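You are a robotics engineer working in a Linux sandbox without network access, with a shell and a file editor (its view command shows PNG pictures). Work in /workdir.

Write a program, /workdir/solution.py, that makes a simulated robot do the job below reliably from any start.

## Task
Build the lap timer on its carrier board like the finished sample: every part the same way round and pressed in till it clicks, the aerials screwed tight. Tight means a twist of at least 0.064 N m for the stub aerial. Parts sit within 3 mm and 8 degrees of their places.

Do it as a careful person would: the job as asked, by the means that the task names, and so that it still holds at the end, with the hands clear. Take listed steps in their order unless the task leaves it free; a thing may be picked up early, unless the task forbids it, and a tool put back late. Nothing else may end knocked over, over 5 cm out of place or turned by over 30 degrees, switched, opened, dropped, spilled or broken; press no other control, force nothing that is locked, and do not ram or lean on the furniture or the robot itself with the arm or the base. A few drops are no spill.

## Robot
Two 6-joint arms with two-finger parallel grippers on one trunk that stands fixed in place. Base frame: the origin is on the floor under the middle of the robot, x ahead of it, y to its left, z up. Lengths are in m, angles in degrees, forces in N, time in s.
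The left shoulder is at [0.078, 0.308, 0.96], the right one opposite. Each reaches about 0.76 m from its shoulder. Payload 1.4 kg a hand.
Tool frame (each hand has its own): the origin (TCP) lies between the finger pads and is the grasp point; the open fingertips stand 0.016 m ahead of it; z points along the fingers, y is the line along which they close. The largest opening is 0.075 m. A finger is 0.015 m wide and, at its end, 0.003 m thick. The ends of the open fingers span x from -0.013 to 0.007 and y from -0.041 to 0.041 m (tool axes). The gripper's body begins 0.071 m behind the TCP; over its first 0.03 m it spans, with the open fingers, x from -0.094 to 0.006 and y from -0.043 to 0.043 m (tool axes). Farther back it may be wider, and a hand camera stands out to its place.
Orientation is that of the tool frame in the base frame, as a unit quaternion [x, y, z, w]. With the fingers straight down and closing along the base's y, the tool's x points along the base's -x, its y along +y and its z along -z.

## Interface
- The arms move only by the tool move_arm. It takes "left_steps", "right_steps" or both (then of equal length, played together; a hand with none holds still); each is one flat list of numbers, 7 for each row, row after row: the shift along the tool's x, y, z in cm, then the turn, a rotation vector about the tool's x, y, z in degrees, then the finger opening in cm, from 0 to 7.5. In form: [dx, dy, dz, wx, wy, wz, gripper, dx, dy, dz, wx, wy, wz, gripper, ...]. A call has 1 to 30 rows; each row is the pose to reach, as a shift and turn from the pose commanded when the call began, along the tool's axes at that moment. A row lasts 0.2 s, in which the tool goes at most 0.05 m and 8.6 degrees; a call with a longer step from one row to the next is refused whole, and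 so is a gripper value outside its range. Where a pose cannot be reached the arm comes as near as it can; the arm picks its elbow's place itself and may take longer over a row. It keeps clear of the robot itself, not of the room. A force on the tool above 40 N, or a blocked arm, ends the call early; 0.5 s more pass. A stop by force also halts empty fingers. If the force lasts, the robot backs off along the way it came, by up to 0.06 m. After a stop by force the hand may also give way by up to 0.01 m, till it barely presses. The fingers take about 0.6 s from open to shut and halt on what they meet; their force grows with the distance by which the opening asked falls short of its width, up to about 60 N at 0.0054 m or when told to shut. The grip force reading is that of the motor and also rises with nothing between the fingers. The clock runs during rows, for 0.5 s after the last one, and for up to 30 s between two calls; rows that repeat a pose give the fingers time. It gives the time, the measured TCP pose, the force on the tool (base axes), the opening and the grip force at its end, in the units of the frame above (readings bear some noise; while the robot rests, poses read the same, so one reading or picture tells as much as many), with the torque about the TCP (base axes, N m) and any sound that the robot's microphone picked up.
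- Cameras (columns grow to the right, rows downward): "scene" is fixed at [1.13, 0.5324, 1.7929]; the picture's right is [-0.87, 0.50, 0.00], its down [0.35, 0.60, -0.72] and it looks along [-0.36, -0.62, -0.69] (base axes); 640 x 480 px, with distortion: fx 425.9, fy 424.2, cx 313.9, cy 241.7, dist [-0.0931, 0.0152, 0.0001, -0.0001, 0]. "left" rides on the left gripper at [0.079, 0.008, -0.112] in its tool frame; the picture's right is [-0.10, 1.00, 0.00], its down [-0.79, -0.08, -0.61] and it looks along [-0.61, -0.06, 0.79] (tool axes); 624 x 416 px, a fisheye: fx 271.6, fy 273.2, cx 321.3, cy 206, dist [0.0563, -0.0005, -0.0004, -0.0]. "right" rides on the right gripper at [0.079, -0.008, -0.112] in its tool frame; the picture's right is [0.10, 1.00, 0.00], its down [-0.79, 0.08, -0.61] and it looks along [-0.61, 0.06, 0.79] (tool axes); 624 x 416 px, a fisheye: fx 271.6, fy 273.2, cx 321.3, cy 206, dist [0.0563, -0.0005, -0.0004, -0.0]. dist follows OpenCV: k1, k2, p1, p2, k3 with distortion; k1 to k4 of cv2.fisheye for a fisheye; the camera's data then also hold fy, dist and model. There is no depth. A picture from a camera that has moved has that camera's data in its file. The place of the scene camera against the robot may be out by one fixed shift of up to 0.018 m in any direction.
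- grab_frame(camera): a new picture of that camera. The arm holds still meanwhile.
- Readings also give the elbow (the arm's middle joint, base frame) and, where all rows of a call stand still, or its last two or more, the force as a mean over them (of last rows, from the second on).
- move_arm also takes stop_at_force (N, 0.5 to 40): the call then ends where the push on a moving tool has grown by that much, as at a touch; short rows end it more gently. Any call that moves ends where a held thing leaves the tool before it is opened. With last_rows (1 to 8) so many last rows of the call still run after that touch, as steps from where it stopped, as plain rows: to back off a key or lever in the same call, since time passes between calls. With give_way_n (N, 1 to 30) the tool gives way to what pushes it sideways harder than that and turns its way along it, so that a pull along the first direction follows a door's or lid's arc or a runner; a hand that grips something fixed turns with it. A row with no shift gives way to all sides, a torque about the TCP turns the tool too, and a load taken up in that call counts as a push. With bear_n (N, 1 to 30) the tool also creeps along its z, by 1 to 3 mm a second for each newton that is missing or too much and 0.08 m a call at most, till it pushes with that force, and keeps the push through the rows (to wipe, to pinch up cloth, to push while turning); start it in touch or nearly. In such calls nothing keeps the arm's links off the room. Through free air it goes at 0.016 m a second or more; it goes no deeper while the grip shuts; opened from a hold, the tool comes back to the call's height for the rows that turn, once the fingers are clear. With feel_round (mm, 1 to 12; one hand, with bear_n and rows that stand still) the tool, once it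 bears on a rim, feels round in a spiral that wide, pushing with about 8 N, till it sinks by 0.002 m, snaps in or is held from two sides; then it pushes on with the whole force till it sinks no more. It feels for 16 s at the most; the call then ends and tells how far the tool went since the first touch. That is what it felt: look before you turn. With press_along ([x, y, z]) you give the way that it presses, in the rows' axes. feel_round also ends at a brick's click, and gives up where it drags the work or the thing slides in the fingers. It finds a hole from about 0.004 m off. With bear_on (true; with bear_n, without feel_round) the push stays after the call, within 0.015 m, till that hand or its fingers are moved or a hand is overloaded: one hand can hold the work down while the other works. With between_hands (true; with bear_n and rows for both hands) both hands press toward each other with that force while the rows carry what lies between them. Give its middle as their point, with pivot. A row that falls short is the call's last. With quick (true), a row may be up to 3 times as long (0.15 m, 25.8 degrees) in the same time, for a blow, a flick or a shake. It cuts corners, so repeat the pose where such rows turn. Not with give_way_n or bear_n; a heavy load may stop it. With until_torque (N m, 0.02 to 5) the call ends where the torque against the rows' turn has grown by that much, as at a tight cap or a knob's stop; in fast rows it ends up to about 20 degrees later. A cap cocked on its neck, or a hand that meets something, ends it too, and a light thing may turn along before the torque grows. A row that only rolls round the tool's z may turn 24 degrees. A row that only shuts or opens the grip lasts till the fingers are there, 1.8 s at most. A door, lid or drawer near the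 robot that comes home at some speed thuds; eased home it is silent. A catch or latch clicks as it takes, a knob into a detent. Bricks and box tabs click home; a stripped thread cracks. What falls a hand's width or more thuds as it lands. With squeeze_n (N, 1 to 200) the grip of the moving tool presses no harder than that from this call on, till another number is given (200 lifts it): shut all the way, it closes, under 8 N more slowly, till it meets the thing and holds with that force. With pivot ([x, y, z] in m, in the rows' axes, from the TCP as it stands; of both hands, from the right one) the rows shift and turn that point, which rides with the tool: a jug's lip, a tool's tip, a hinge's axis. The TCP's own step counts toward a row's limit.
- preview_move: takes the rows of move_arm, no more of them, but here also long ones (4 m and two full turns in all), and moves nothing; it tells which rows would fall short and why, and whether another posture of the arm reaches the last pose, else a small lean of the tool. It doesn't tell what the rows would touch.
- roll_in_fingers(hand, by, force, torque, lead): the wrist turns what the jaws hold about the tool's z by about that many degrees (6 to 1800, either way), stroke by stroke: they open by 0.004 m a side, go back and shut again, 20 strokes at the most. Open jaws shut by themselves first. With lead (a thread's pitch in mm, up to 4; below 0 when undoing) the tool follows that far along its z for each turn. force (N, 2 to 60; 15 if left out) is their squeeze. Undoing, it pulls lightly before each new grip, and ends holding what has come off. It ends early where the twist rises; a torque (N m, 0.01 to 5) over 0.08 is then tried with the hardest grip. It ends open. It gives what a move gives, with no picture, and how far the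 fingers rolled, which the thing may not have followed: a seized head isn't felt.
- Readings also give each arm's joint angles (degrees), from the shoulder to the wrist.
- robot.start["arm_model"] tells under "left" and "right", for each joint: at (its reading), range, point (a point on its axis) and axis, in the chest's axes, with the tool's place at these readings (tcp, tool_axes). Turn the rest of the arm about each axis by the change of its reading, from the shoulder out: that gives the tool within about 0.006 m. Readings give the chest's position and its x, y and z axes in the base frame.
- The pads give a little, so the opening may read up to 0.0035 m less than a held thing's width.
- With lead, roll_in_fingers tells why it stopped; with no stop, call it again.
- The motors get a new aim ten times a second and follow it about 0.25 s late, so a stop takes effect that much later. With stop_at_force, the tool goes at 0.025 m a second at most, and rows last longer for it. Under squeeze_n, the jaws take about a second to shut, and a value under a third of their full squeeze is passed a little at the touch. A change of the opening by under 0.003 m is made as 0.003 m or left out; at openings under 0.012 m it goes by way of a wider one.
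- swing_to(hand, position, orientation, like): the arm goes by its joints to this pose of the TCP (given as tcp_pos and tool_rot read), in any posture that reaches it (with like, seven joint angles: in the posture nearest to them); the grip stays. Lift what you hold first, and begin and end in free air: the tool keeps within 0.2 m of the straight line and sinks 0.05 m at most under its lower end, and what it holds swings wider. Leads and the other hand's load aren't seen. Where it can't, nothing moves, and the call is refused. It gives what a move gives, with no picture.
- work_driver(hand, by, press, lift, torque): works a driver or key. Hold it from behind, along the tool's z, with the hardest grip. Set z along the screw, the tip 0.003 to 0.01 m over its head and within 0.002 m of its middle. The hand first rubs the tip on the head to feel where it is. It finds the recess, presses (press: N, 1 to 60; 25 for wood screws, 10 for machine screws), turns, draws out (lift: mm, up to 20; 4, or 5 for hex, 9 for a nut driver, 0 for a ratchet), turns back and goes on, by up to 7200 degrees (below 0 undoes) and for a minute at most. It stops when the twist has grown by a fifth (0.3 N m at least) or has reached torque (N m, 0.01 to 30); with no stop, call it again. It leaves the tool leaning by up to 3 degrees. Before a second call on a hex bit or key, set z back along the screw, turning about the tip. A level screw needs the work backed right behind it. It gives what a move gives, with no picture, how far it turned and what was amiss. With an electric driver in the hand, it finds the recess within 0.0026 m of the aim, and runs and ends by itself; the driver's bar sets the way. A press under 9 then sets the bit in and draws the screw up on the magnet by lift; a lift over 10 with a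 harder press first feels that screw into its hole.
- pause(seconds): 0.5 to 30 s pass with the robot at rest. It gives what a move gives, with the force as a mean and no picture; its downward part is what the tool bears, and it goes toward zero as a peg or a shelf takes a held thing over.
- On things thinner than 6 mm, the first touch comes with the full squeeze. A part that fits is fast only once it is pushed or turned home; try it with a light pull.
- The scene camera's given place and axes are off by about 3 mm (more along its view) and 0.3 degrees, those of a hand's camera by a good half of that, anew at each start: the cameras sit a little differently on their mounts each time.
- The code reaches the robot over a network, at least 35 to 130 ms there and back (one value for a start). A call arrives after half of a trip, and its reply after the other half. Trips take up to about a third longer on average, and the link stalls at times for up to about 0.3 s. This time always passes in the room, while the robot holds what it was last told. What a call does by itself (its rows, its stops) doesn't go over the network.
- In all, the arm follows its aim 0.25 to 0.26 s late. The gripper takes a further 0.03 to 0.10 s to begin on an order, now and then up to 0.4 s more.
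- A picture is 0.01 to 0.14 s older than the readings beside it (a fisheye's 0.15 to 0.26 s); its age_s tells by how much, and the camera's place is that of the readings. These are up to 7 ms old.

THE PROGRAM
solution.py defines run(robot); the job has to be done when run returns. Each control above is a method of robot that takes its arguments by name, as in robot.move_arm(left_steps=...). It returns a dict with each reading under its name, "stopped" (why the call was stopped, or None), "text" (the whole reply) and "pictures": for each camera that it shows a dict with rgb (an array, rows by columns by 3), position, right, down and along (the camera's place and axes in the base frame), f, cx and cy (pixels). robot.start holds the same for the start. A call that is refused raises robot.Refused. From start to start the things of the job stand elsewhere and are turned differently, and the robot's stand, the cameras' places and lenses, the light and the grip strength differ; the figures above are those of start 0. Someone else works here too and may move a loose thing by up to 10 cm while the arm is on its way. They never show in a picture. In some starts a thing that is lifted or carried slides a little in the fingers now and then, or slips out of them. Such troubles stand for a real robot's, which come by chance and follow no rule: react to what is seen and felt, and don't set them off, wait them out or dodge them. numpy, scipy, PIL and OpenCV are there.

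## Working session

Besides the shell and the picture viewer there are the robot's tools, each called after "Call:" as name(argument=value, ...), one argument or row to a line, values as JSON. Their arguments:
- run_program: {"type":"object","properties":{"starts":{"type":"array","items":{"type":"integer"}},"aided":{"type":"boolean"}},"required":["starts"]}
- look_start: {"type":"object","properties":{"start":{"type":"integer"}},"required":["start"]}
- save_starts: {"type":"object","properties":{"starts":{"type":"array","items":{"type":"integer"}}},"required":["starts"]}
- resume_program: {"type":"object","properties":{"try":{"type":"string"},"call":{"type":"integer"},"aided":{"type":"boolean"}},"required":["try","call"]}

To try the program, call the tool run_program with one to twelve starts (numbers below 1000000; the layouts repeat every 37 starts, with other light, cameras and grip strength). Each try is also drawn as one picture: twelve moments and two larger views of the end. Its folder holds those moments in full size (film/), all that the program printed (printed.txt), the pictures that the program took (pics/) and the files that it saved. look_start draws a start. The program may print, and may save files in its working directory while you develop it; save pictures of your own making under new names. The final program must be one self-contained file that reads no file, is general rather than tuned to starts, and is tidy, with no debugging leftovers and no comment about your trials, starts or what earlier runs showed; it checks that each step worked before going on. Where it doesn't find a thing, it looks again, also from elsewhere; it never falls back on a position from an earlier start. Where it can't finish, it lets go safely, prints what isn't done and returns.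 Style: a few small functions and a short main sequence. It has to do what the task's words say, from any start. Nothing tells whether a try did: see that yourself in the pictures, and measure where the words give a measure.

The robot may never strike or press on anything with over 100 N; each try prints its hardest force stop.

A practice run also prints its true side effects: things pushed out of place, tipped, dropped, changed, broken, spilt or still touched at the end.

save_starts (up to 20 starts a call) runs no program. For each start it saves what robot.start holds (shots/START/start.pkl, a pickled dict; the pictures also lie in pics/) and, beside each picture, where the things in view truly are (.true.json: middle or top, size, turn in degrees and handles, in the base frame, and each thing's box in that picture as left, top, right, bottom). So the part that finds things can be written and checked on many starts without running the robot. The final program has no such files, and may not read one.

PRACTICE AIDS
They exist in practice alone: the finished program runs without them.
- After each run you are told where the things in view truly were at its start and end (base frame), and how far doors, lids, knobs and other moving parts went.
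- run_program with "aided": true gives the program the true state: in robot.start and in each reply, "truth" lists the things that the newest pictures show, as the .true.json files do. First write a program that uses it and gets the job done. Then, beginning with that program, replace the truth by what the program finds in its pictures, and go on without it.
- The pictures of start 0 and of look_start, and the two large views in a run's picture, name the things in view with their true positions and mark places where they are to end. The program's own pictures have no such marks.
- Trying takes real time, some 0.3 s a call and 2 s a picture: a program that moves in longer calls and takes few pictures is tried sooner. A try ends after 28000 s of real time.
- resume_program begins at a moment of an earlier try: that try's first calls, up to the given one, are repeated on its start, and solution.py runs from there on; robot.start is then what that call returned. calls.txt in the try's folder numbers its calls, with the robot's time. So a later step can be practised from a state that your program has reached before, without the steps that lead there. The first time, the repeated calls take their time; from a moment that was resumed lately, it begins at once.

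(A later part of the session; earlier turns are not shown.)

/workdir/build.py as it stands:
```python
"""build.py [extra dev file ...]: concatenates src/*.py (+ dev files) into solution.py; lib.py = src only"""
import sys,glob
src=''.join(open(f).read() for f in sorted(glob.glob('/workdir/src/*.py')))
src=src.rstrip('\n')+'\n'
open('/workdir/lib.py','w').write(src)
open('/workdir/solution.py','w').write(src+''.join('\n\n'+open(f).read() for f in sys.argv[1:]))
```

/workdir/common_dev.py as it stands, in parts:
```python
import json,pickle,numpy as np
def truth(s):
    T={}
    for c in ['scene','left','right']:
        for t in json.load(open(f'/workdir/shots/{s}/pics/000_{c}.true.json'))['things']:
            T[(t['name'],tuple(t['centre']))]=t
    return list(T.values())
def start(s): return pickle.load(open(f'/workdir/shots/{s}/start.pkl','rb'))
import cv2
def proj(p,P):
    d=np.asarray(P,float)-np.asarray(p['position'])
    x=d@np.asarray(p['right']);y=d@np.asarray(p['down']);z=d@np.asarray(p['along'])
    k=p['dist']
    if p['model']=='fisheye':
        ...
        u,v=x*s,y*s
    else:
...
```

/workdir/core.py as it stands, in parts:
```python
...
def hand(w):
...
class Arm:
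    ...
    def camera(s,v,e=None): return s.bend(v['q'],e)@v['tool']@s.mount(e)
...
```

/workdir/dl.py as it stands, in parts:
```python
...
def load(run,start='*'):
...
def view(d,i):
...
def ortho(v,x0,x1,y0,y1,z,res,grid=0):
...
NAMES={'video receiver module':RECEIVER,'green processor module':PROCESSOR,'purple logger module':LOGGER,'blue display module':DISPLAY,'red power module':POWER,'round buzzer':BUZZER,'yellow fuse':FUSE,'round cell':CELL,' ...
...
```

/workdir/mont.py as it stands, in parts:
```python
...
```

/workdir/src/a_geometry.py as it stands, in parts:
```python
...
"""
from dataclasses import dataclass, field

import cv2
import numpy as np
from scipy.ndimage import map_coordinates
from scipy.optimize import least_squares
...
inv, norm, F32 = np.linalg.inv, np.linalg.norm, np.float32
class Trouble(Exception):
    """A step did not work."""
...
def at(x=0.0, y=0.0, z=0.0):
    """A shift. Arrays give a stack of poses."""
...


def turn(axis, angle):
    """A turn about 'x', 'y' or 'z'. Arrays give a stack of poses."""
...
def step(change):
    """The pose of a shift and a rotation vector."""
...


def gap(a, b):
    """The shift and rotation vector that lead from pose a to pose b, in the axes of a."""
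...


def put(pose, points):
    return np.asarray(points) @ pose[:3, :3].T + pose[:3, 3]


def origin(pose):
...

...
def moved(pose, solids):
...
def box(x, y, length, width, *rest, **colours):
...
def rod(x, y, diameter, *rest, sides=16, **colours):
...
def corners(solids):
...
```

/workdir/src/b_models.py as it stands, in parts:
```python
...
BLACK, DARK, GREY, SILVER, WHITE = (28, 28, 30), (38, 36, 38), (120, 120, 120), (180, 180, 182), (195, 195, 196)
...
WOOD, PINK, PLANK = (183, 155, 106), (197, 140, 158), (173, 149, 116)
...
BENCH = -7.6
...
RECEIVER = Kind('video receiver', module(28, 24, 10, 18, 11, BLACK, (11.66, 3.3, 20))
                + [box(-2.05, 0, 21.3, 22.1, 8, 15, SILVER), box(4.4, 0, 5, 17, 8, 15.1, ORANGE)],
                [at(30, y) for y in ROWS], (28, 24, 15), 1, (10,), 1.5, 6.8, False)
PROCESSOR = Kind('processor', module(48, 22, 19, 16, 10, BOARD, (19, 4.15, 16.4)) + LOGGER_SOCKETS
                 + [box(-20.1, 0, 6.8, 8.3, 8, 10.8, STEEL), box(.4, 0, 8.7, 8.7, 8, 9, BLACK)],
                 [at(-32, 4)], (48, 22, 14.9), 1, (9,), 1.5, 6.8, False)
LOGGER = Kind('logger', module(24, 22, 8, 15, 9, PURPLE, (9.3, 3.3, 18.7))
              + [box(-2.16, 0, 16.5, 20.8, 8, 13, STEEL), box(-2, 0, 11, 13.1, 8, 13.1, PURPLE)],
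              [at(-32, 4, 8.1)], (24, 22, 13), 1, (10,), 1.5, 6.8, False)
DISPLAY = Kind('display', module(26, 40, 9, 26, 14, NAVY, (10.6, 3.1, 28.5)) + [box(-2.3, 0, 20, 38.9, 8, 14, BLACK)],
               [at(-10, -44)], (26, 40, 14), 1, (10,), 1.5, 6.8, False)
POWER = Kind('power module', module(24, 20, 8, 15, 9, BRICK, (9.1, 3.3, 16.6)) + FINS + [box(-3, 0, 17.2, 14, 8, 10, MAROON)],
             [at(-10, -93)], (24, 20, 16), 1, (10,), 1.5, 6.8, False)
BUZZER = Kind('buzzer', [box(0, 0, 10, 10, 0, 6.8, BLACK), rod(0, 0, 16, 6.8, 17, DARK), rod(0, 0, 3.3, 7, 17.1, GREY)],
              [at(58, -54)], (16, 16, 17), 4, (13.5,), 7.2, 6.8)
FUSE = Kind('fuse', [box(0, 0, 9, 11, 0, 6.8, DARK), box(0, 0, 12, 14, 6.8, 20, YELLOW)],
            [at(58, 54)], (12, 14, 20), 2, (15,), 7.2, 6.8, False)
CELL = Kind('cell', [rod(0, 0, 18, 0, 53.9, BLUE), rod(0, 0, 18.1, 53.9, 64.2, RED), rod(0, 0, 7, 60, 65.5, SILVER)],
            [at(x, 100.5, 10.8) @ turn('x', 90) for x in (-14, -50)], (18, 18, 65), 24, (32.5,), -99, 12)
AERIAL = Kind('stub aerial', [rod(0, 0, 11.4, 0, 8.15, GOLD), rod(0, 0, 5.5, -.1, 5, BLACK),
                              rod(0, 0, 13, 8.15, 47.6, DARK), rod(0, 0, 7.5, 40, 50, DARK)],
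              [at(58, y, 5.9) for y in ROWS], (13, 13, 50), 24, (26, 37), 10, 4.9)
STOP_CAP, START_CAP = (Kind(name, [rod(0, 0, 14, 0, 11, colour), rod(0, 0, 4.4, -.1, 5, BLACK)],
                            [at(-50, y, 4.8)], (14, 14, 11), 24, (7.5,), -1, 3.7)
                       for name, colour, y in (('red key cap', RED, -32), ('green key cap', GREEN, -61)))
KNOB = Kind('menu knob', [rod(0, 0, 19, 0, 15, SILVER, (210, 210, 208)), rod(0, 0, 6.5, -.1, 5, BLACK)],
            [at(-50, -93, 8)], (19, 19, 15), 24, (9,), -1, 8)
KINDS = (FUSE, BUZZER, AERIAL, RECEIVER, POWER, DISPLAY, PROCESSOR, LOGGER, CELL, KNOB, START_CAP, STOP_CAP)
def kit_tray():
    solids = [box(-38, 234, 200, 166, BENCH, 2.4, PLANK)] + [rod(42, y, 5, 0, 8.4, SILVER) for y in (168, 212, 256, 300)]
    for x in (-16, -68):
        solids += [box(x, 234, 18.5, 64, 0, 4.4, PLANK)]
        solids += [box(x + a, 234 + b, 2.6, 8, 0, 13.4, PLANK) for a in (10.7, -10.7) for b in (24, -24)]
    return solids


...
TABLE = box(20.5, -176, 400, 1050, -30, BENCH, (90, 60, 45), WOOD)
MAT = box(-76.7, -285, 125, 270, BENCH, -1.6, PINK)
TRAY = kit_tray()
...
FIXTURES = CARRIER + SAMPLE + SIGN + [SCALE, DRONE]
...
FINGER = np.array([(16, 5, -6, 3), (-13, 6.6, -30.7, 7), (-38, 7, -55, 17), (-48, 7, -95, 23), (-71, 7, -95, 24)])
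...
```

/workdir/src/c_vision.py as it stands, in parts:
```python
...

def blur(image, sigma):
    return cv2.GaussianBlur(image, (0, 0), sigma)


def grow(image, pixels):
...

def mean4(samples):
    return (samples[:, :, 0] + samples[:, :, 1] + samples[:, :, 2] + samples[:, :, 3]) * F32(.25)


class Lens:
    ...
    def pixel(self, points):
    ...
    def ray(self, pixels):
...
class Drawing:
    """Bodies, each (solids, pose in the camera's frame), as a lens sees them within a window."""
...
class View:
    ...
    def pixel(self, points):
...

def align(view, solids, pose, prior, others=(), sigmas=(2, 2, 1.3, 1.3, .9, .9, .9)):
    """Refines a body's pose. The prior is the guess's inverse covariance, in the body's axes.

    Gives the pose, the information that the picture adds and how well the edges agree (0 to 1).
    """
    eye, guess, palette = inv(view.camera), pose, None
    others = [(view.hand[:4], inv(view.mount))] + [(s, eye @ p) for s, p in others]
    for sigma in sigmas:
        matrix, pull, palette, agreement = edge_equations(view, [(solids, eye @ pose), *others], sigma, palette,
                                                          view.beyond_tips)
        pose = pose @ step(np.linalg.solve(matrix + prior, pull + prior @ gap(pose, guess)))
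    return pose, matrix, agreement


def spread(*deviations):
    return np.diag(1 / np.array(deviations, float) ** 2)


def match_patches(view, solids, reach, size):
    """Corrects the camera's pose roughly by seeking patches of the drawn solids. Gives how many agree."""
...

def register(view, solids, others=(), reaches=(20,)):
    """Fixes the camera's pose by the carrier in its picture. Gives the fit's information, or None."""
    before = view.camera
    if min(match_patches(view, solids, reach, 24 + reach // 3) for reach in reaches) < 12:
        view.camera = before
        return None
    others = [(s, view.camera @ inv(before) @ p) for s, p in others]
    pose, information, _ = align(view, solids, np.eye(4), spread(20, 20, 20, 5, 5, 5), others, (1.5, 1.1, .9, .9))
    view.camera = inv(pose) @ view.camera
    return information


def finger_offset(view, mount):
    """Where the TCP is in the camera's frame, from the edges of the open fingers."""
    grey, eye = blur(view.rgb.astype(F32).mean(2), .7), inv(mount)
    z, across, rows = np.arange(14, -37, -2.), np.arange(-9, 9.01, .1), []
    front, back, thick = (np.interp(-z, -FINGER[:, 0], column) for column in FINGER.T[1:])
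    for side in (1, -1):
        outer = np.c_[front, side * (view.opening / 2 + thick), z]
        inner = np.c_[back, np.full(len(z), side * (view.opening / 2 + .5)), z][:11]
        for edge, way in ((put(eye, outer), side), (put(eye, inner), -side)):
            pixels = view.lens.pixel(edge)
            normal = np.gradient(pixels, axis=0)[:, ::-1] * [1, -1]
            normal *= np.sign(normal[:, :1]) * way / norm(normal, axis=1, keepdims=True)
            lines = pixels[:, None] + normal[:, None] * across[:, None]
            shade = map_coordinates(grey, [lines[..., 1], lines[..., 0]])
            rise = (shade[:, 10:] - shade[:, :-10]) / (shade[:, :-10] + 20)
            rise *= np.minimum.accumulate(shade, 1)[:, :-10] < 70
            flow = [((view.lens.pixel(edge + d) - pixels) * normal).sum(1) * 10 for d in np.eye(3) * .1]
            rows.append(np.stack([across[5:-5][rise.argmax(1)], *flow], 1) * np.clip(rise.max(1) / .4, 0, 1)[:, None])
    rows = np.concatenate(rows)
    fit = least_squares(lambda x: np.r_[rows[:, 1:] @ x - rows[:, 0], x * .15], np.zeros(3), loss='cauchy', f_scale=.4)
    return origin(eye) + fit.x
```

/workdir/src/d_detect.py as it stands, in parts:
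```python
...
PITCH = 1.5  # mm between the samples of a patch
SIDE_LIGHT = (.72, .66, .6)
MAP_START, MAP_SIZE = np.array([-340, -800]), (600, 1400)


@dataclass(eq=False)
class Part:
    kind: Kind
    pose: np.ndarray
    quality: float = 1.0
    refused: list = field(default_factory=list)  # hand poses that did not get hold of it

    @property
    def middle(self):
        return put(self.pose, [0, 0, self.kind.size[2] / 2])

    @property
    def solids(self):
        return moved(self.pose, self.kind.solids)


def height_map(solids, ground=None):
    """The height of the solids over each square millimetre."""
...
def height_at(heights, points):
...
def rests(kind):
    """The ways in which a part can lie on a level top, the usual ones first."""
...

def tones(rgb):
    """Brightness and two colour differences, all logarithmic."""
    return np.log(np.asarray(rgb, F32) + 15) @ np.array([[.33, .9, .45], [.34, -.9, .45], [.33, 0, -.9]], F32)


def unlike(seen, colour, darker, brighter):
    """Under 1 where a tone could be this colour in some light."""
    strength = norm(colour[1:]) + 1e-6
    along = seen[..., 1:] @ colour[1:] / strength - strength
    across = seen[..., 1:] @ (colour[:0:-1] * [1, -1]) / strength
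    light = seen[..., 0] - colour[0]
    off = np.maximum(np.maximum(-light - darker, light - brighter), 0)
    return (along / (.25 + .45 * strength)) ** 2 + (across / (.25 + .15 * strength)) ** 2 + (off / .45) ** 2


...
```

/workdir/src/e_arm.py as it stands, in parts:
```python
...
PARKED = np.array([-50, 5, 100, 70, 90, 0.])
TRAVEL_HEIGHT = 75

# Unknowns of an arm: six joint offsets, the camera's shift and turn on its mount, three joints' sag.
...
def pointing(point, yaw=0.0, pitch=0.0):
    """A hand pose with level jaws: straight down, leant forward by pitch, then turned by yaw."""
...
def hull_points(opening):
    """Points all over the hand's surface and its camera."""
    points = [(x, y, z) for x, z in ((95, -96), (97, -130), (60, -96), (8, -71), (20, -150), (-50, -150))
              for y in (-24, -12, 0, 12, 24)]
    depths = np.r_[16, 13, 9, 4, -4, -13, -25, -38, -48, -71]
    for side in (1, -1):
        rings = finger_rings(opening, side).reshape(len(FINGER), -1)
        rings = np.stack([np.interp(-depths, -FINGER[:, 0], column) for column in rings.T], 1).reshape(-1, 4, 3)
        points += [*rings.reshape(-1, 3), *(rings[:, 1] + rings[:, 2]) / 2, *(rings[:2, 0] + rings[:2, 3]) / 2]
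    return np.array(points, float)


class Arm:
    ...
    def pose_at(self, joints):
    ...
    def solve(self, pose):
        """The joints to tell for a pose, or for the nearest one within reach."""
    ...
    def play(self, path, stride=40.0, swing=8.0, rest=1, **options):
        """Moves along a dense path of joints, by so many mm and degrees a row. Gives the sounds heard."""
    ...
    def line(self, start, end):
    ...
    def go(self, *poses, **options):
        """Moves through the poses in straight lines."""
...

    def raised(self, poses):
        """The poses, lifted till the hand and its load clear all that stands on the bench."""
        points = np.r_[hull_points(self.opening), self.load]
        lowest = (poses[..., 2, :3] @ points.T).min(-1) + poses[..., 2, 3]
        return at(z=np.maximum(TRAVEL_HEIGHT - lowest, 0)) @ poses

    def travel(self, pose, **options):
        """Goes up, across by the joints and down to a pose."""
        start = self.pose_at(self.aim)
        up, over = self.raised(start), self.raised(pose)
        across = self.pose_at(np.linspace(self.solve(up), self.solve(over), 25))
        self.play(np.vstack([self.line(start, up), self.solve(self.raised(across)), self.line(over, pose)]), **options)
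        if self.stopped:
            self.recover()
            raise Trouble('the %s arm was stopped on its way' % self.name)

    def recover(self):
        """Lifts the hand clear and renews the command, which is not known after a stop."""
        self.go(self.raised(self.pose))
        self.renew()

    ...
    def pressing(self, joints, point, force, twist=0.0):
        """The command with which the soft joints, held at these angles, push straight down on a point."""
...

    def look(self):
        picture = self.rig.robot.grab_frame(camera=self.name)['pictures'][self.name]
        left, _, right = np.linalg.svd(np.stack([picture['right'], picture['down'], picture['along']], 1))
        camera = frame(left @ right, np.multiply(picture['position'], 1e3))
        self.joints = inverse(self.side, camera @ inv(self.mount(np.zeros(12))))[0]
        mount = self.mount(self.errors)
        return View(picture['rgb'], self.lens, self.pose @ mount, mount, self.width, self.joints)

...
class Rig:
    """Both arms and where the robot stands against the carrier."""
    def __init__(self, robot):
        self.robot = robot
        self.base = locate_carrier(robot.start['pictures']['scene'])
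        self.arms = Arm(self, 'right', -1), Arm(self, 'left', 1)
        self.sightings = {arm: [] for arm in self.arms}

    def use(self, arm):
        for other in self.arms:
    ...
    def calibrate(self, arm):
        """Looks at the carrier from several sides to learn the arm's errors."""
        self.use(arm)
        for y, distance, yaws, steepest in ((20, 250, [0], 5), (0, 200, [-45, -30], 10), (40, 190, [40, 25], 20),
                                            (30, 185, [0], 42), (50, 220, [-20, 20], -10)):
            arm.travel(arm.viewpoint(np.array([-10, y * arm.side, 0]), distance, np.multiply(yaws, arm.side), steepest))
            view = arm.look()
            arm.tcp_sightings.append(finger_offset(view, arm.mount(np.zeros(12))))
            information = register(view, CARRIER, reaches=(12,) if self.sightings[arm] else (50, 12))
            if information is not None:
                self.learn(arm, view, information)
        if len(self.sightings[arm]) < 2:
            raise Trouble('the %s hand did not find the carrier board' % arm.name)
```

```bash
cd /workdir && cat runs/019*/solution.py; grep -n -A16 "def loaded" core.py; python - <<'E'
import pickle
from dl import *
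d=load(21,1)
print([ (i,v['arm'],v['tag']) for i,v in enumerate(d['views'])])
print(d['views'][6]['truth'][:3])
E
```

```text
import sys; sys.path.insert(0,'/workdir')
from core import *
from pm0 import *
def run(robot):
    b=Bot(robot);d=b.load('/workdir/runs/007_start33/log.pkl');L,R=b.arms
    try: go(b,L,R,d)
    finally: b.save()
def pose(b,T):
    return gap(np.eye(4),inv(b.B)@T)*U
def go(b,L,R,d):
    name='video receiver module';S=SOL[name];I=R.mount()@d['log'][9]['fits'][0][1]@frame(p=[-.0007,0,.0003])
    K=lambda dz,dx=0,dy=0: b.B@frame(p=[.03+dx/1e3,-.027+dy/1e3,dz/1000])
    R.go(K(50)@inv(I),K(9)@inv(I),tag='hover',hold=2,squeeze_n=60)
    def see():
        v=R.look('hover');O=[(S,inv(R.mount())@I)]
        m=R.mask(v['w']*1e3);T,n=snap(R.lens,v['rgb'],b.solids,inv(v['cam'])@b.B,20,32,m,np.r_[[100]*3,[20]*3]);T,H,r=align(R.lens,v['rgb'],b.solids,T,O,mask=m,sigs=(2,1.5,1.1,.9,.9));v['board']=T;v['cam']=b.B@inv(T)
        Q,H=R.fit(v,S,v['cam']@inv(R.mount())@I,np.r_[3,3,3,.5,2,.5],[(b.solids,b.B)]);print('OWN',pose(b,Q)-[30,-27,0,0,0,0],'rigid',pose(b,v['cam']@inv(R.mount())@I)-[30,-27,0,0,0,0])
        return Q
    Q=see();J=inv(R.now())@Q
    def at(): return (pose(b,R.now()@J)-[30,-27,0,0,0,0])[[0,1,2,5]]
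    off=np.array([-.0007,-.001,0]);rng=np.random.default_rng(1)
    for dx,dy,yaw in[(-1,-.3,0),(-2.5,0,0),(3,0,0),(4,1,0),(1,-.3,0)]:
        A=R.told(shift(K(6.8,dx,dy)@frame(rot('z',yaw))@inv(J),off))
        R.go(shift(A,[0,0,.012]),raw=True,hold=0)
        R.go(shift(A,[0,0,-.003]),R.loaded(shift(A,[0,0,-.003]),J[:3,3],[0,0,-1.5,0,0,0]),raw=True,v=.004,hold=0);p=at();F=R.get('contact_force');print('land',p,F);see()
        off=off+(K(0,dx,dy)-R.now()@J)[:3,3]*[.3,.3,0];A=R.reading()
        R.go(R.loaded(A,J[:3,3],[0,0,-8,0,0,0]),raw=True,v=.008,w=3,hold=0);p1=at();F1=R.get('contact_force')
        R.go(R.loaded(A,J[:3,3],[0,0,-24,0,0,0]),raw=True,v=.008,w=3,hold=0);h=b.last.get('heard')
        print((dx,dy,yaw),'land',p,F[2],'8N',p1,F1[2],'24N',at(),R.get('contact_force'),h,flush=True);see()
        R.go(A,R.loaded(A,J[:3,3],[0,0,9 if h else 3,0,0,0]),raw=True,v=.015,w=5,hold=0)
        if h and not b.last.get('heard'): R.go(R.loaded(A,J[:3,3],[0,0,13,0,0,0]),raw=True);print('  second pull',b.last.get('heard'))
91:    def loaded(s,A,p,wrench):
92-        q=ik(s.side,A)[0];return fk(s.side,q+np.degrees(jac(s.side,q,put(A,p)).T@wrench/KP))
93-    def settle(s,T,tol=(.5,.5,1.5),tries=5,tag=''):
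94-        for i in range(tries):
95-            d=T[:3,3]-s.now()[:3,3]
96-            if (np.abs(d)*1e3<tol).all(): break
97-            s.go(shift(s.aim,d*np.array([.8,.8,.5])*(np.abs(d)*1e3>np.array(tol)/2)),raw=True,hold=0)
98-        if tag: s.show(f'{tag} settled {i} {(T[:3,3]-s.now()[:3,3])*1e3}')
99-    def look(s,tag=''):
100-        f=s.bot.robot.grab_frame(camera=s.name);p=f['pictures'][s.name]
101-        v=dict(h=s.name,tag=tag,rgb=p['rgb'],q=s.joints(),tool=given(p)@inv(s.mount0),w=float(s.get('grip_width')),truth=f.get('truth'),read={k:x for k,x in s.bot.last.items() if k not in('pictures','truth')})
102-        v['cam']=s.camera(v);v['hands']={a.name:a.now() for a in s.bot.arms};v['err']=s.err.copy();s.bot.log.append(v);return v
103-    def mask(s,w,fingers=True):
104-        m=np.zeros((s.lens.h,s.lens.w),np.uint8);M=inv(s.mount())
105-        for k,b in enumerate(hand(w)):
106-            if fingers or k not in(1,2,5,6): cv2.fillConvexPoly(m,cv2.convexHull(s.lens.pixel(put(M,b[2])).round().astype(np.int32)),1)
107-        m[int(s.lens.pixel(put(M,[.006,0,-.066]))[1]):]=1
[(0, 'right', 'calibrate'), (1, 'right', 'calibrate'), (2, 'right', 'calibrate'), (3, 'right', 'calibrate'), (4, 'right', 'calibrate'), (5, 'right', 'run'), (6, 'right', 'run'), (7, 'right', 'run'), (8, 'right', 'run'), (9, 'right', 'run'), (10, 'right', 'run'), (11, 'right', 'run'), (12, 'left', 'calibrate'), (13, 'left', 'calibrate'), (14, 'left', 'calibrate'), (15, 'left', 'calibrate'), (16, 'left', 'calibrate'), (17, 'left', 'run'), (18, 'left', 'run'), (19, 'left', 'run'), (20, 'left', 'run'), (21, 'left', 'run'), (22, 'left', 'run')]
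[{'name': 'video receiver module', 'centre': [0.341, -0.212, 0.768], 'size': [0.024, 0.028, 0.015], 'yaw': 67.0, 'tilt': 0, 'foot_top_z': [0.76, 0.775]}, {'name': 'video receiver module', 'centre': [0.335, -0.372, 0.768], 'size': [0.024, 0.028, 0.015], 'yaw': 178.0, 'tilt': 0, 'foot_top_z': [0.76, 0.775]}, {'name': 'video receiver module', 'centre': [0.397, -0.014, 0.768], 'size': [0.024, 0.028, 0.015], 'yaw': -16.0, 'tilt': 0, 'foot_top_z': [0.76, 0.775]}]
```

```bash
cd /workdir && export OMP_NUM_THREADS=1 OPENBLAS_NUM_THREADS=1 && python build.py && python - <<'E'
from dl import *
ims=[]
for st in (1,5,14,21):
    d=load(21,st);v=view(d,20)
    ims.append(ortho(v,-160,90,120,370,2.4,.7,0))
    t=[t for x in d['views'] for t in x['truth'] if t['name']=='cell holder'];print(t[:1])
cv2.imwrite('v/m.png',np.vstack([np.hstack(ims),cv2.resize(np.hstack([view(load(21,s),i).rgb[:,:,::-1] for s,i in((1,19),(21,20))]),(np.hstack(ims).shape[1],477))]))
E
```

```text
[{'name': 'cell holder', 'centre': [0.474, 0.244, 0.771], 'size': [0.17, 0.205, 0.021], 'yaw': -89.0, 'tilt': 0, 'foot_top_z': [0.76, 0.781]}]
[]
[]
[]
```

View /workdir/v/m.png

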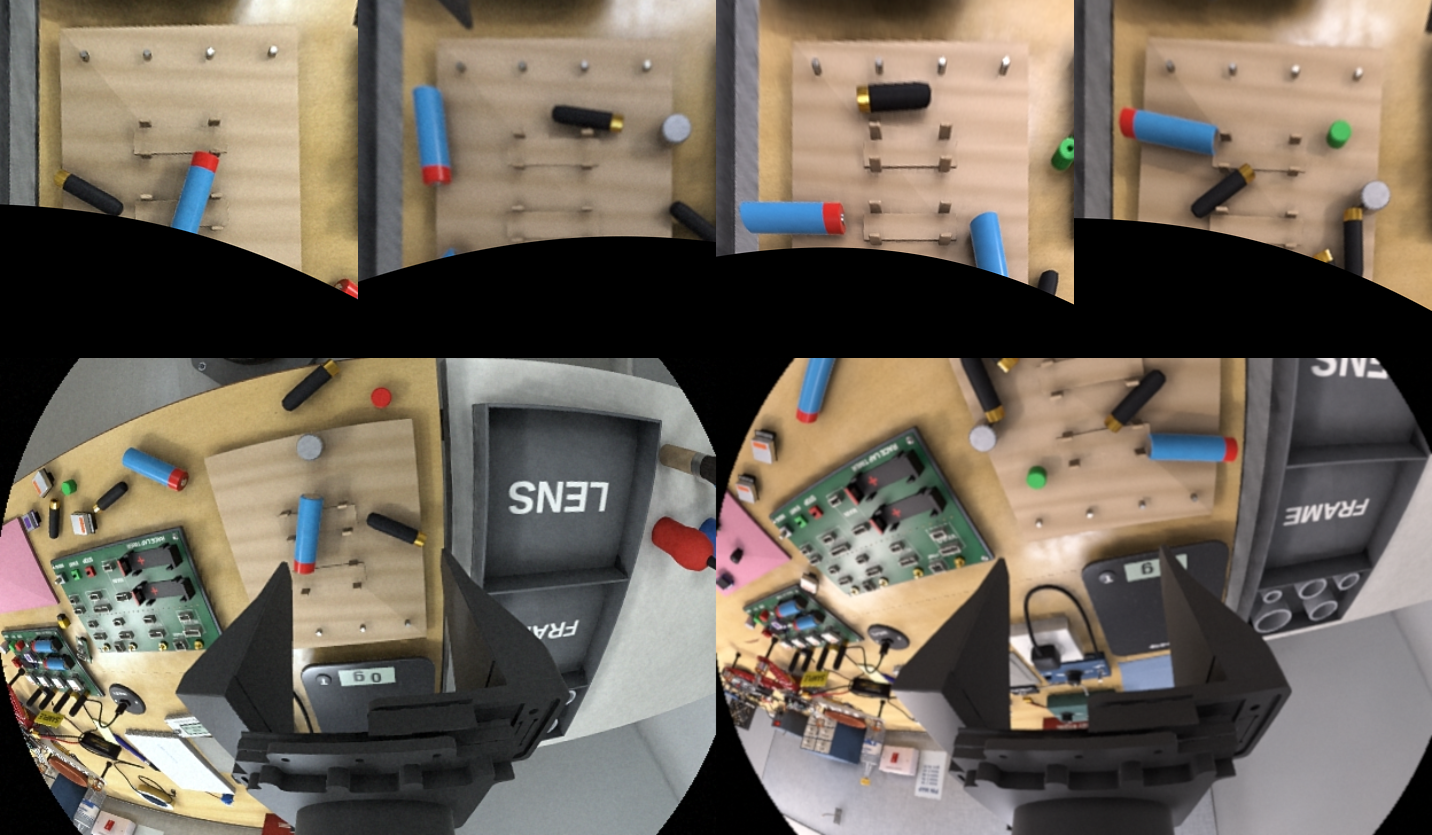

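```bash
cd /workdir && export OMP_NUM_THREADS=1 OPENBLAS_NUM_THREADS=1 && python - <<'E'
import common_dev,json,numpy as np,collections
np.set_printoptions(precision=1,suppress=True,linewidth=170,legacy='1.25')
B=json.load(open('boards.json'));print(type(B),list(B.items())[:2] if isinstance(B,dict) else B[:2])
names=collections.Counter();R=collections.defaultdict(list)
for s in range(37):
    b=np.array(B[str(s)] if isinstance(B,dict) else B[s]);b=b[:2]*(1e3 if abs(b[0])<2 else 1)
    for t in common_dev.truth(s):
        names[t['name']]+=1;c=np.array(t['centre'])*1e3-[*b,767.6]
        R[t['name']].append([s,*c,t['yaw'],t['tilt']])
        if c[2]<-4 or c[1]>335 or c[0]>75 or c[0]<-172: print(s,t['name'],c,t['tilt'],end=' | ')
print();print(names)
for n,r in R.items():
    r=np.array(r);print(n,len(r),r[:,1:4].min(0),r[:,1:4].max(0))
print(np.array(R['cell holder']))
E
```

```text
<class 'dict'> [('0', [0.556, -0.008000000000000007]), ('1', [0.506, -0.014000000000000012])]
0 stub aerial [-175.   198.    -1.6] 90 | 3 purple logger module [  83.  -160.    -0.6] 0 | 7 video receiver module [-174.  -255.     0.4] 0 | 7 red power module [-173.  -306.     0.4] 0 | 7 stub aerial [-174.   312.    -1.6] 90 | 12 round buzzer [-175.  -264.     1.4] 0 | 13 stub aerial [ 82.  136.   -1.6] 90 | 14 video receiver module [-173.  -237.     0.4] 0 | 14 green processor module [-176.   -99.     0.4] 0 | 14 blue display module [-173.  -335.    -0.6] 0 | 16 round cell [ 88.  177.   10.4] 17 | 16 stub aerial [ 81.  217.    8.4] 90 | 18 stub aerial [ 81.  209.   -1.6] 90 | 18 stub aerial [ 78.  299.   -1.6] 90 | 18 stub aerial [-173.   246.    -1.6] 90 | 20 stub aerial [101.  173.   -1.6] 90 | 22 stub aerial [ 98.  165.   -1.6] 90 | 22 stub aerial [-139.   339.    -1.6] 90 | 23 round cell [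 81.  317.    1.4] 172 | 24 yellow fuse [  86.  -155.    -1.6] 90 | 27 round cell [-67.  383.  -18.6] 101 | 28 stub aerial [-176.    87.    -1.6] 90 | 30 round buzzer [-177.  -385.     1.4] 0 | 30 stub aerial [-186.   248.    -1.6] 90 | 32 yellow fuse [-175.  -341.    -1.6] 90 | 33 stub aerial [ 92.  221.   -1.6] 90 | 35 stub aerial [-98.  366.  -24.6] 90 | 
Counter({'video receiver module': 148, 'stub aerial': 148, 'round cell': 74, 'green processor module': 37, 'purple logger module': 37, 'blue display module': 37, 'red power module': 37, 'round buzzer': 37, 'yellow fuse': 37})
video receiver module 148 [-174.  -506.     0.4] [ 73.  116.    6.4]
green processor module 37 [-176.  -546.     0.4] [63.  17.   6.4]
purple logger module 37 [-166.  -504.    -0.6] [83.  24.   5.4]
blue display module 37 [-173.  -529.    -0.6] [67.  36.   5.4]
red power module 37 [-173.  -530.     0.4] [ 62.  -16.    6.4]
round buzzer 37 [-177.  -501.     1.4] [ 53.  -80.    7.4]
yellow fuse 37 [-175.  -532.    -1.6] [  86.  -129.     4.4]
round cell 74 [-169.   -36.   -18.6] [ 88.  383.   13.4]
stub aerial 148 [-186.  -129.   -24.6] [101.  366.   10.4]
[]
```

```bash
cd /workdir && export OMP_NUM_THREADS=1 OPENBLAS_NUM_THREADS=1 && python - <<'E'
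import re
p='src/b_models.py';s=open(p).read()
s=s.replace("(10,), 1.5, 6.8, False)","(7.2,), .8, 6.8, False)").replace("(9,), 1.5, 6.8, False)","(7.2,), .8, 6.8, False)")
s=s.replace("(16, 16, 17), 4, (13.5,), 7.2, 6.8)","(16, 16, 17), 4, (13.7,), 7.5, 6.8)").replace("(15,), 7.2, 6.8, False)","(14.5,), 7.5, 6.8, False)")
s=s.replace("(32.5,), -99, 12)","(32.5,), -1, 12)")
s=s.replace("rod(0, 0, 14, 0, 11, colour)","rod(0, 0, 15, 0, 11, colour)").replace("(14, 14, 11), 24, (7.5,), -1, 3.7)","(15, 15, 11), 24, (7,), -1, 3.7)")
s=s.replace("rod(0, 0, 19, 0, 15, SILVER","rod(0, 0, 20, 0, 16, SILVER").replace("(19, 19, 15), 24, (9,), -1, 8)","(20, 20, 16), 24, (9,), -1, 8)")
s=s.replace("box(-38, 234, 200, 166, BENCH, 2.4, PLANK)","box(-38, 234, 203, 168, BENCH, 2.4, PLANK)")
open(p,'w').write(s)

p='src/a_geometry.py';s=open(p).read()
s=s.replace('''def put(pose, points):''','''def spread(*deviations, pose=np.eye(4)):
    """The inverse covariance of a body's steps, from the deviations along the axes of a pose on the body."""
    flow = gap(pose, np.array([step(d) for d in np.eye(6) * 1e-3]) @ pose).T * 1e3 / np.c_[list(deviations)]
    return flow.T @ flow


def put(pose, points):''')
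open(p,'w').write(s)

p='src/c_vision.py';s=open(p).read()
s=s.replace('''def spread(*deviations):
    return np.diag(1 / np.array(deviations, float) ** 2)


''','')
s=s.replace('''def align(view, solids, pose, prior, others=(), sigmas=(2, 2, 1.3, 1.3, .9, .9, .9)):
    """Refines a body's pose. The prior is the guess's inverse covariance, in the body's axes.

    Gives the pose, the information that the picture adds and how well the edges agree (0 to 1).
    """
    eye, guess, palette = inv(view.camera), pose, None
''','''def align(view, solids, pose, guess, prior, others=(), sigmas=(2, 2, 1.3, 1.3, .9, .9, .9)):
    """Refines a body's pose. The prior is the guess's inverse covariance, in the body's axes.

    Gives the pose, the information that the picture adds and how well the edges agree (0 to 1).
    """
    eye, palette = inv(view.camera), None
''')
a=s.index('def register(');b=s.index('def finger_offset')
s=s[:a]+'''def register(view, solids, others=(), reaches=(16,), doubt=3.0):
    """Fixes the camera's pose by the carrier in its picture. Gives the fit's information, or None."""
    before = view.camera
    agreeing = min(match_patches(view, solids, reach, 24 + reach // 3) for reach in reaches)
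    start, view.camera = before @ inv(view.camera), before
    if agreeing < 10:
        return None
    prior = spread(*[doubt] * 3, *[doubt / 4] * 3, pose=before)
    pose, information, _ = align(view, solids, start, np.eye(4), prior, others, (1.5, 1.1, .9, .9))
    view.camera = inv(pose) @ before
    return information


def likeness(view, solids, pose, scenery, reach=0):
    """How well the drawn body correlates with the picture where it fits best, and the pose that puts it there."""
    eye = inv(view.camera)
    window = view.lens.window(put(eye @ pose, corners(solids)), 4)
    bodies = [(solids, eye @ pose), (view.hand[:4], inv(view.mount))] + [(s, eye @ p) for s, p in scenery]
    drawing = Drawing(view.lens, bodies, window)
    upward = np.where(drawing.body == 0, drawing.normals @ pose[2, :3], drawing.normals[:, 2]).clip(0, 1)[:, None]
    drawn = tones(blur(mean4((drawing.colours * (SIDE_LIGHT + upward * np.subtract(1, SIDE_LIGHT)))[drawing.face]), 1))
    own = grow(np.uint8((drawing.body[drawing.face] == 0).any(2)), 3).astype(F32) * view.clear[window]
    wider = tuple(slice(part.start, part.stop + 2 * reach) for part in window)
    seen, usable = (cv2.copyMakeBorder(image, *[reach] * 4, cv2.BORDER_CONSTANT)[wider]
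                    for image in (tones(blur(view.rgb.astype(F32), .6)), view.clear.astype(F32)))

    def total(image, template):
        return cv2.matchTemplate(usable * image, own * template, cv2.TM_CCORR).astype(float)

    count, products, powers = total(1, 1) + 1e-3, 0, np.zeros((2, 1, 1))
    for a, b in zip(np.moveaxis(seen - seen.mean((0, 1)), -1, 0), np.moveaxis(drawn - drawn.mean((0, 1)), -1, 0)):
        sums = total(a, 1), total(1, b)
        products = products + total(a, b) - sums[0] * sums[1] / count
        powers = powers + np.array([total(a * a, 1), total(1, b * b)]) - np.square(sums) / count
    scores = products / np.sqrt(np.abs(powers.prod(0)) + 1) * np.minimum(count / (.7 * own.sum() + 1), 1)
    row, column = np.unravel_index(scores.argmax(), scores.shape)
    middle = put(eye @ pose, corners(solids).mean(0))
    shift = view.lens.ray(view.lens.pixel(middle) + [column - reach, row - reach]) * norm(middle) - middle
    return scores.max(), at(*view.camera[:3, :3] @ shift) @ pose


'''+s[b:]
s=s.replace('''def mean4(samples):''','''def tones(rgb):
    """Brightness and two colour differences, all logarithmic."""
    return np.log(np.asarray(rgb, F32) + 15) @ np.array([[.33, .9, .45], [.34, -.9, .45], [.33, 0, -.9]], F32)


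def mean4(samples):''')
s=s.replace('''def blur(image, sigma):''','''SIDE_LIGHT = (.72, .66, .6)


def blur(image, sigma):''')
open(p,'w').write(s)

p='src/d_detect.py';s=open(p).read()
a=s.index('def tones(');b=s.index('def unlike(');s=s[:a]+s[b:]
s=s.replace('SIDE_LIGHT = (.72, .66, .6)\n','').replace("    refused: list = field(default_factory=list)  # hand poses that did not get hold of it\n","")
open(p,'w').write(s)

p='src/e_arm.py';s=open(p).read()
s=s.replace("reaches=(12,) if self.sightings[arm] else (50, 12))","reaches=(12,) if self.sightings[arm] else (50, 12), doubt=20)")
s=s.replace("(60, -96), (8, -71)","(60, -96), (35, -85), (8, -71)")
a=s.index('    def raised(');b=s.index('    def recover(')
s=s[:a]+'''    def raised(self, poses):
        """The poses, lifted till the hand and its load clear all that stands on the bench."""
        points = np.r_[hull_points(self.width), self.load] @ np.swapaxes(poses[:, :3, :3], 1, 2) + origin(poses)[:, None]
        need = (height_at(self.rig.skyline, points) - points[..., 2]).max(1)
        return at(z=maximum_filter1d(need, 5).clip(0)) @ poses

    def travel(self, pose, **options):
        """Goes up, across by the joints and down to a pose."""
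        start = self.pose_at(self.aim)
        across = self.raised(self.pose_at(np.linspace(self.aim, self.solve(pose), 25)))
        self.play(np.vstack([self.line(start, across[0]), self.solve(across), self.line(across[-1], pose)]), **options)
        if self.stopped:
            self.recover()
            raise Trouble('the %s arm was stopped on its way' % self.name)

'''+s[b:]
s=s.replace("self.go(self.raised(self.pose))","self.go(*self.raised(self.pose[None]))")
s=s.replace("TRAVEL_HEIGHT = 75\n","")
s=s.replace('''        self.sightings = {arm: [] for arm in self.arms}
''','''        self.sightings = {arm: [] for arm in self.arms}
        self.skyline = np.full(MAP_SIZE, 80, F32)
''')
s=s.replace('''    def look(self):''','''    def press(self, point, force):
        """Pushes down from where the hand rests. Gives the sounds heard."""
        return self.play(self.pressing(self.joints, point, force), stride=8, swing=3)

    def look(self):''')
open(p,'w').write(s)
p='src/a_geometry.py';s=open(p).read()
s=s.replace("from dataclasses import dataclass, field","from dataclasses import dataclass\nfrom functools import cached_property").replace("import map_coordinates","import map_coordinates, maximum_filter1d")
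open(p,'w').write(s)
E
cat > src/f_plan.py <<'E'
# ---------------------------------------------------------------- planning how to take and put a part

PLAY = 9       # how much wider than a part the jaws open
REGRASP = 7    # the cost of setting a part down and taking it anew
BLOCKED = 30   # the cost of having to clear another part away


@dataclass
class Grasp:
    """The hand's pose in a part's frame, the part's width between the jaws and what speaks against it; or arrays."""
    pose: np.ndarray
    width: np.ndarray
    cost: np.ndarray


def grasps(kind):
    ways = []
    for depth in (2.5, 4, 6.5):
        pads = at(z=depth - FINGER[0, 0])
        for spin in range(0, 360 // kind.symmetry, 15 if kind.round else 90):
            ways += [(turn('z', spin) @ pointing((0, 0, hold), 0, angle) @ pads, kind.size[1 - spin // 90 % 2], 5 / depth)
                     for hold in kind.holds for angle in range(-180, 180, 5)]
        if kind in (CELL, AERIAL):
            ways += [(at(z=kind.size[2] / 2) @ turn('x', way) @ pads, kind.size[2], 3 + 5 / depth) for way in (90, -90)]
    return Grasp(*map(np.array, zip(*ways)))


def hand_points(hands, width):
    """Points on hands that open and shut round this width, lowered by a margin that grows toward the wrist."""
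    shut = hull_points(width)
    points = np.r_[hull_points(width + PLAY), shut[shut[:, 2] > 0]].astype(F32)
    placed = points @ np.swapaxes(hands[:, :3, :3], 1, 2).astype(F32) + origin(hands)[:, None].astype(F32)
    placed[..., 2] -= np.interp(-points[:, 2], [-13, 40, 95], [.3, 2, 5])
    return placed


class Terrain:
    """What is in a hand's way: fixed things forbid a pose, loose ones and a narrow miss make it dearer."""

    def __init__(self, fixed, loose):
        self.heights = height_map([solid for part in loose for solid in part.solids], fixed)
        self.layers = np.dstack([grow(fixed, 2)] + [grow(self.heights, margin) for margin in (2, 4, 7, 11)])

    def cost(self, hands, width):
        points = hand_points(hands, width)
        depths = (height_at(self.layers, points) - points[..., 2:]).max(1)
        return np.where(depths[:, 0] > 0, np.inf, (depths[:, 1:] / 1.5).clip(0, 1) @ [BLOCKED, 4, 1.5, .5])

    def free_spots(self, radius, reserved):
        """The roomiest level spot near the front in each stretch of the bench."""
        heights = self.heights
        uneven = (grow(heights, 1) + grow(-heights, 1) > .5) | (heights < BENCH - 1) | (heights > 3) | reserved
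        room = cv2.distanceTransform(np.uint8(~uneven), cv2.DIST_L2, 5) - radius
        x, y = np.indices(MAP_SIZE) + MAP_START[:, None, None]
        merit = np.where((room > 4) & (x < 30) & ((x < -75) | (abs(y) > 115)), room.clip(0, 22) - x / 8, -np.inf)
        spots = []
        for middle in range(-420, 300, 85):
            stretch = np.s_[:, middle - 35 - MAP_START[1]:middle + 35 - MAP_START[1]]
            best = np.unravel_index(merit[stretch].argmax(), merit[stretch].shape)
            if merit[stretch][best] > -np.inf:
                spots.append([array[stretch][best] for array in (x, y, heights)])
        return spots


class Planner:
    """Finds the cheapest way for a part to its seat, by way of free spots on the bench if need be.

    Without a seat the way ends on any free spot.
    """

    def __init__(self, bench, kind, seat, without=None, reserved=False):
        self.bench, self.kind, self.seat, self.reserved = bench, kind, seat, reserved
        self.arms, self.grasps = bench.rig.arms, grasps(kind)
        self.twins = turn('z', np.arange(kind.symmetry) * 360 / kind.symmetry)
        fixed, loose = bench.fixed_heights(), [part for part in bench.loose if part is not without]
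        self.terrain = Terrain(fixed, loose)
        self.direct = np.full((len(self.arms), len(self.grasps.cost)), np.inf)
        if seat is not None:
            seated = moved(seat, kind.solids)
            own_bay = grow(height_map(seated), 6) > -100
            self.at_seat = Terrain(np.where(own_bay, F32(corners(seated)[:, 2].min() + kind.floor), fixed), loose)
            self.direct = np.array([self.seating(arm, self.grasps).min(0) for arm in self.arms])

    def costs(self, arm, poses, grasp, terrain, lean=.65):
        """What holding the part costs, by its pose, by its turns that look alike and by the grasp."""
        twins = poses[:, None] @ self.twins
        upward = np.einsum('pti,gij->jptg', twins[..., 2, :3].astype(F32), grasp.pose[:, :3, :3].astype(F32))
        place = np.array(np.nonzero((abs(upward[1]) < lean) & (upward[2] < -.1) & (upward[0] < .7)))
        hands = twins[place[0], place[1]] @ grasp.pose[place[2]]
        slack = arm.slack(hands)
        place, hands, slack = place[:, slack > 1], hands[slack > 1], slack[slack > 1]
        cost = 3 * hands[:, 2, 0] ** 2 + 12 * hands[:, 2, 1] ** 2 + 4 * (1 - slack / 14).clip(0) ** 2
        for width in np.unique(grasp.width):
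            these = np.flatnonzero(grasp.width[place[2]] == width)
            for chunk in np.array_split(these, len(these) // 3000 + 1):
                cost[chunk] += terrain.cost(hands[chunk], width)
        for failed in self.bench.failures:
            cost += 5 * np.exp(-(((hands - failed)[:, :3] / [.6, .6, .6, 25]) ** 2).sum((1, 2)))
        table = np.full(upward.shape[1:], np.inf, F32)
        table[tuple(place)] = cost
        return table

    def seating(self, arm, grasp):
        by_the_ends = abs(grasp.pose[:, 2, 1]) > .5
        return self.costs(arm, self.seat[None], grasp, self.at_seat)[0] + np.where(by_the_ends, np.inf, 0)

    @cached_property
    def stages(self):
        """The poses in which the part may be set down, what the way on from each costs, and that for each grasp."""
        kind, poses, risks = self.kind, [], []
        for spot in self.terrain.free_spots(max(kind.size) / 2 + 4, self.reserved):
            for rest in rests(kind):
                if rest[2, 2] > -.5 and not (kind is CELL and rest[2, 2] > .5):
                    yaws = range(0, 360 // (kind.symmetry if rest[2, 2] > .5 else 1), 30)
                    poses += [at(*spot) @ turn('z', yaw) @ rest for yaw in yaws]
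                    risks += [0 if np.allclose(rest, rests(kind)[0]) or kind is FUSE else 5] * len(yaws)
        poses = np.array(poses).reshape(-1, 4, 4)
        holding = np.array([self.costs(arm, poses, self.grasps, self.terrain, .1).min(1) for arm in self.arms])
        onward, by_grasp = np.add(risks, REGRASP), self.direct
        for _ in range(3):
            if self.seat is not None:
                onward = np.add(risks, REGRASP) + (holding + (by_grasp + self.grasps.cost)[:, None]).min((0, 2))
            by_grasp = np.minimum(self.direct, (holding + onward[:, None]).min(1, initial=np.inf))
        return poses, onward, by_grasp

    def first_step(self, part):
        """The cost of the whole way, the arm that takes the part, and its grasp."""
        taking = np.array([self.costs(arm, part.pose[None], self.grasps, self.terrain)[0] for arm in self.arms])
        totals = taking + self.grasps.cost + self.direct[:, None]
        if totals.min() > self.direct.min() + REGRASP + 4 or self.seat is None:
            totals = taking + self.grasps.cost + self.stages[2][:, None]
        arm, twin, index = np.unravel_index(totals.argmin(), totals.shape)
        grasp = Grasp(self.twins[twin] @ self.grasps.pose[index], self.grasps.width[index], totals.min())
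        return self.arms[arm], grasp

    def goal(self, arm, grasp, may_seat=True):
        """Where the held part is to go next, and whether that is its seat."""
        grasp = Grasp(grasp.pose[None], np.array([grasp.width]), 0)
        seating = self.seating(arm, grasp)[:, 0] if may_seat and self.seat is not None else np.array([np.inf])
        if seating.min() > self.direct.min() + REGRASP + 4 or seating.min() == np.inf:
            poses, onward, _ = self.stages
            staging = self.costs(arm, poses, grasp, self.terrain, .2)[..., 0] + np.minimum(onward, 200)[:, None]
            if staging.min(initial=np.inf) < seating.min():
                pose, twin = np.unravel_index(staging.argmin(), staging.shape)
                return poses[pose] @ self.twins[twin], False
        if seating.min() == np.inf:
            raise Trouble('there is no place for the %s as it is held' % self.kind.name)
        return self.seat @ self.twins[seating.argmin()], True


E
python build.py
cat > pl.py <<'E'
# offline planner check on true layouts
from dl import *
import sys,time
from multiprocessing import Pool
B=json.load(open('boards.json'))
class FB:
    def fixed_heights(s): return height_map([x for p in s.fitted for x in p.solids],s.H)
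H0=height_map([TABLE,MAT,*TRAY,*FIXTURES]);G0=height_map([TABLE,MAT,TRAY[0]])
ORDER=[(FUSE,0),(BUZZER,0),(AERIAL,1),(AERIAL,2),(AERIAL,0),(AERIAL,3),(RECEIVER,1),(RECEIVER,2),(RECEIVER,0),(RECEIVER,3),(POWER,0),(DISPLAY,0),(PROCESSOR,0),(LOGGER,0),(CELL,0),(CELL,1),(KNOB,0),(START_CAP,0),(STOP_CAP,0)]
def parts(s,b):
    P=[];rng=np.random.default_rng(s)
    for t in common_dev.truth(s):
        k=NAMES[t['name']];c=np.array(t['centre'])*1e3-[*b,767.6]
        if k is CELL: R=turn('z',t['yaw'])@turn('y',90)
        elif t['tilt']>60: R=turn('z',t['yaw'])@turn('y',90)
        else: R=turn('z',t['yaw']+90)
        p=Part(k,at(*c)@R@at(z=-k.size[2]/2));z=corners(p.solids)[:,2].min();p.pose=at(z=max(height_at(G0,c),BENCH)-z)@p.pose;P.append(p)
    for k in (KNOB,START_CAP,STOP_CAP):
        while 1:
            c=np.array([rng.uniform(-165,-90),rng.uniform(-100,300),0])
            if min(norm((p.middle-c)[:2]) for p in P)>45 and abs(height_at(grow(H0,12),c)-height_at(G0,c))<.1: break
        P.append(Part(k,at(c[0],c[1],height_at(G0,c))))
    return P
def desc(arm,h): return f"{arm.name[0]}{np.degrees(np.arcsin(-h[2,0])):.0f}"+(f"/{np.degrees(np.arcsin(h[2,1])):.0f}" if abs(h[2,1])>.05 else '')
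def one(s):
    t0=time.process_time();b=FB();r=type('R',(),dict(start=common_dev.start(s)));b.rig=Rig(r);c=-origin(b.rig.base)[:2];c[0]=round(c[0]/50)*50+2;b.rig.base=at(*-c,-767.6)
    b.loose,b.fitted,b.failures,b.H=parts(s,c),[],[],H0;out=[];n=0
    for k,i in ORDER:
        seat=k.seats[i];txt=k.name.split()[-1 if k is not POWER else 0][:4]+':'
        for _ in range(4):
            C=[]
            for p in b.loose:
                if p.kind is k: P=Planner(b,k,seat,p);C.append((P,p,*P.first_step(p)))
            P,p,arm,g=min(C,key=lambda x:x[3].cost)
            if g.cost==np.inf: txt+='NONE';break
            goal,done=P.goal(arm,g);txt+=f"{desc(arm,p.pose@g.pose)}>{desc(arm,goal@g.pose)}"+(f"({g.cost:.0f})" if g.cost>25 else '')+',';p.pose=goal;n+=1
            if done: break
        b.loose.remove(p);p.pose=seat;b.fitted.append(p);out.append(txt)
    return f'{s} {c} moves {n} cpu {time.process_time()-t0:.0f} '+' '.join(out)
if __name__=='__main__':
    for r in Pool(2).imap(one,[int(x) for x in sys.argv[1:]]): print(r,flush=True)
E
timeout 550 python pl.py 2 21 34 14
```

```text
2 [452. -58.] moves 23 cpu 36 fuse:r-15>r75,r25>r25, buzz:r0>r0, aeri:r50>r-40, aeri:l0>l0,l50>l-40, aeri:l30>l0,r-30>r60, aeri:NONE rece:r10>r10, rece:r0>r0,r10>r10, rece:r0>r0,r10>r10, rece:r10>r10,l10>l10, powe:r0>r0,r5>r5, disp:r0>r0, proc:NONE logg:r0>r0, cell:l0>l0, cell:NONE knob:r0>r0, cap:r0>r0, cap:l15>l15,
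21 [552. -22.] moves 24 cpu 18 fuse:r-10>r80,l35>l35, buzz:r30>r30, aeri:l-30>l60, aeri:l0>l0,r-30>r60, aeri:l10>l10,l-30>l60, aeri:r-25>r65, rece:r30>r30, rece:r35>r35, rece:r30>r30, rece:r0>r0,l30>l30, powe:r15>r15, disp:r20>r20, proc:r25>r25, logg:r20>r20, cell:l25>l25, cell:l-19/-15>l-20,l15>l15, knob:r10>r10, cap:r25>r25, cap:r0>r0,
34 [602. -72.] moves 22 cpu 16 fuse:NONE buzz:r40>r40, aeri:l-30>l60, aeri:l30>l30,r-25>r65, aeri:l25>l25,r-25>r65, aeri:l40>l40,r-25>r65, rece:r35>r35, rece:r40>r40, rece:r30>r30, rece:r45>r45, powe:r35>r35, disp:r25>r25, proc:r40>r40, logg:r25>r25, cell:l30>l29/15, cell:l15>l15,r15>r14/-15, knob:r40>r40, cap:r35>r35, cap:l40>l40,
14 [652.  38.] moves 24 cpu 25 fuse:r50>r-40,l55>l55, buzz:r55>r55, aeri:l-30>l60, aeri:l-25>l65, aeri:r20>r20,r-30>r60, aeri:l40>l40(28),r25>r25,l-30>l60, rece:NONE rece:l20>l20,l50>l50, rece:l5>l5,r50>r50, rece:NONE powe:r40>r40, disp:r45>r45, proc:l40>l40, logg:r10>r10,l40>l40, cell:l10>l10,l-10>l-10/-15, cell:NONE knob:l45>l45, cap:l40>l40, cap:l40>l40,
```

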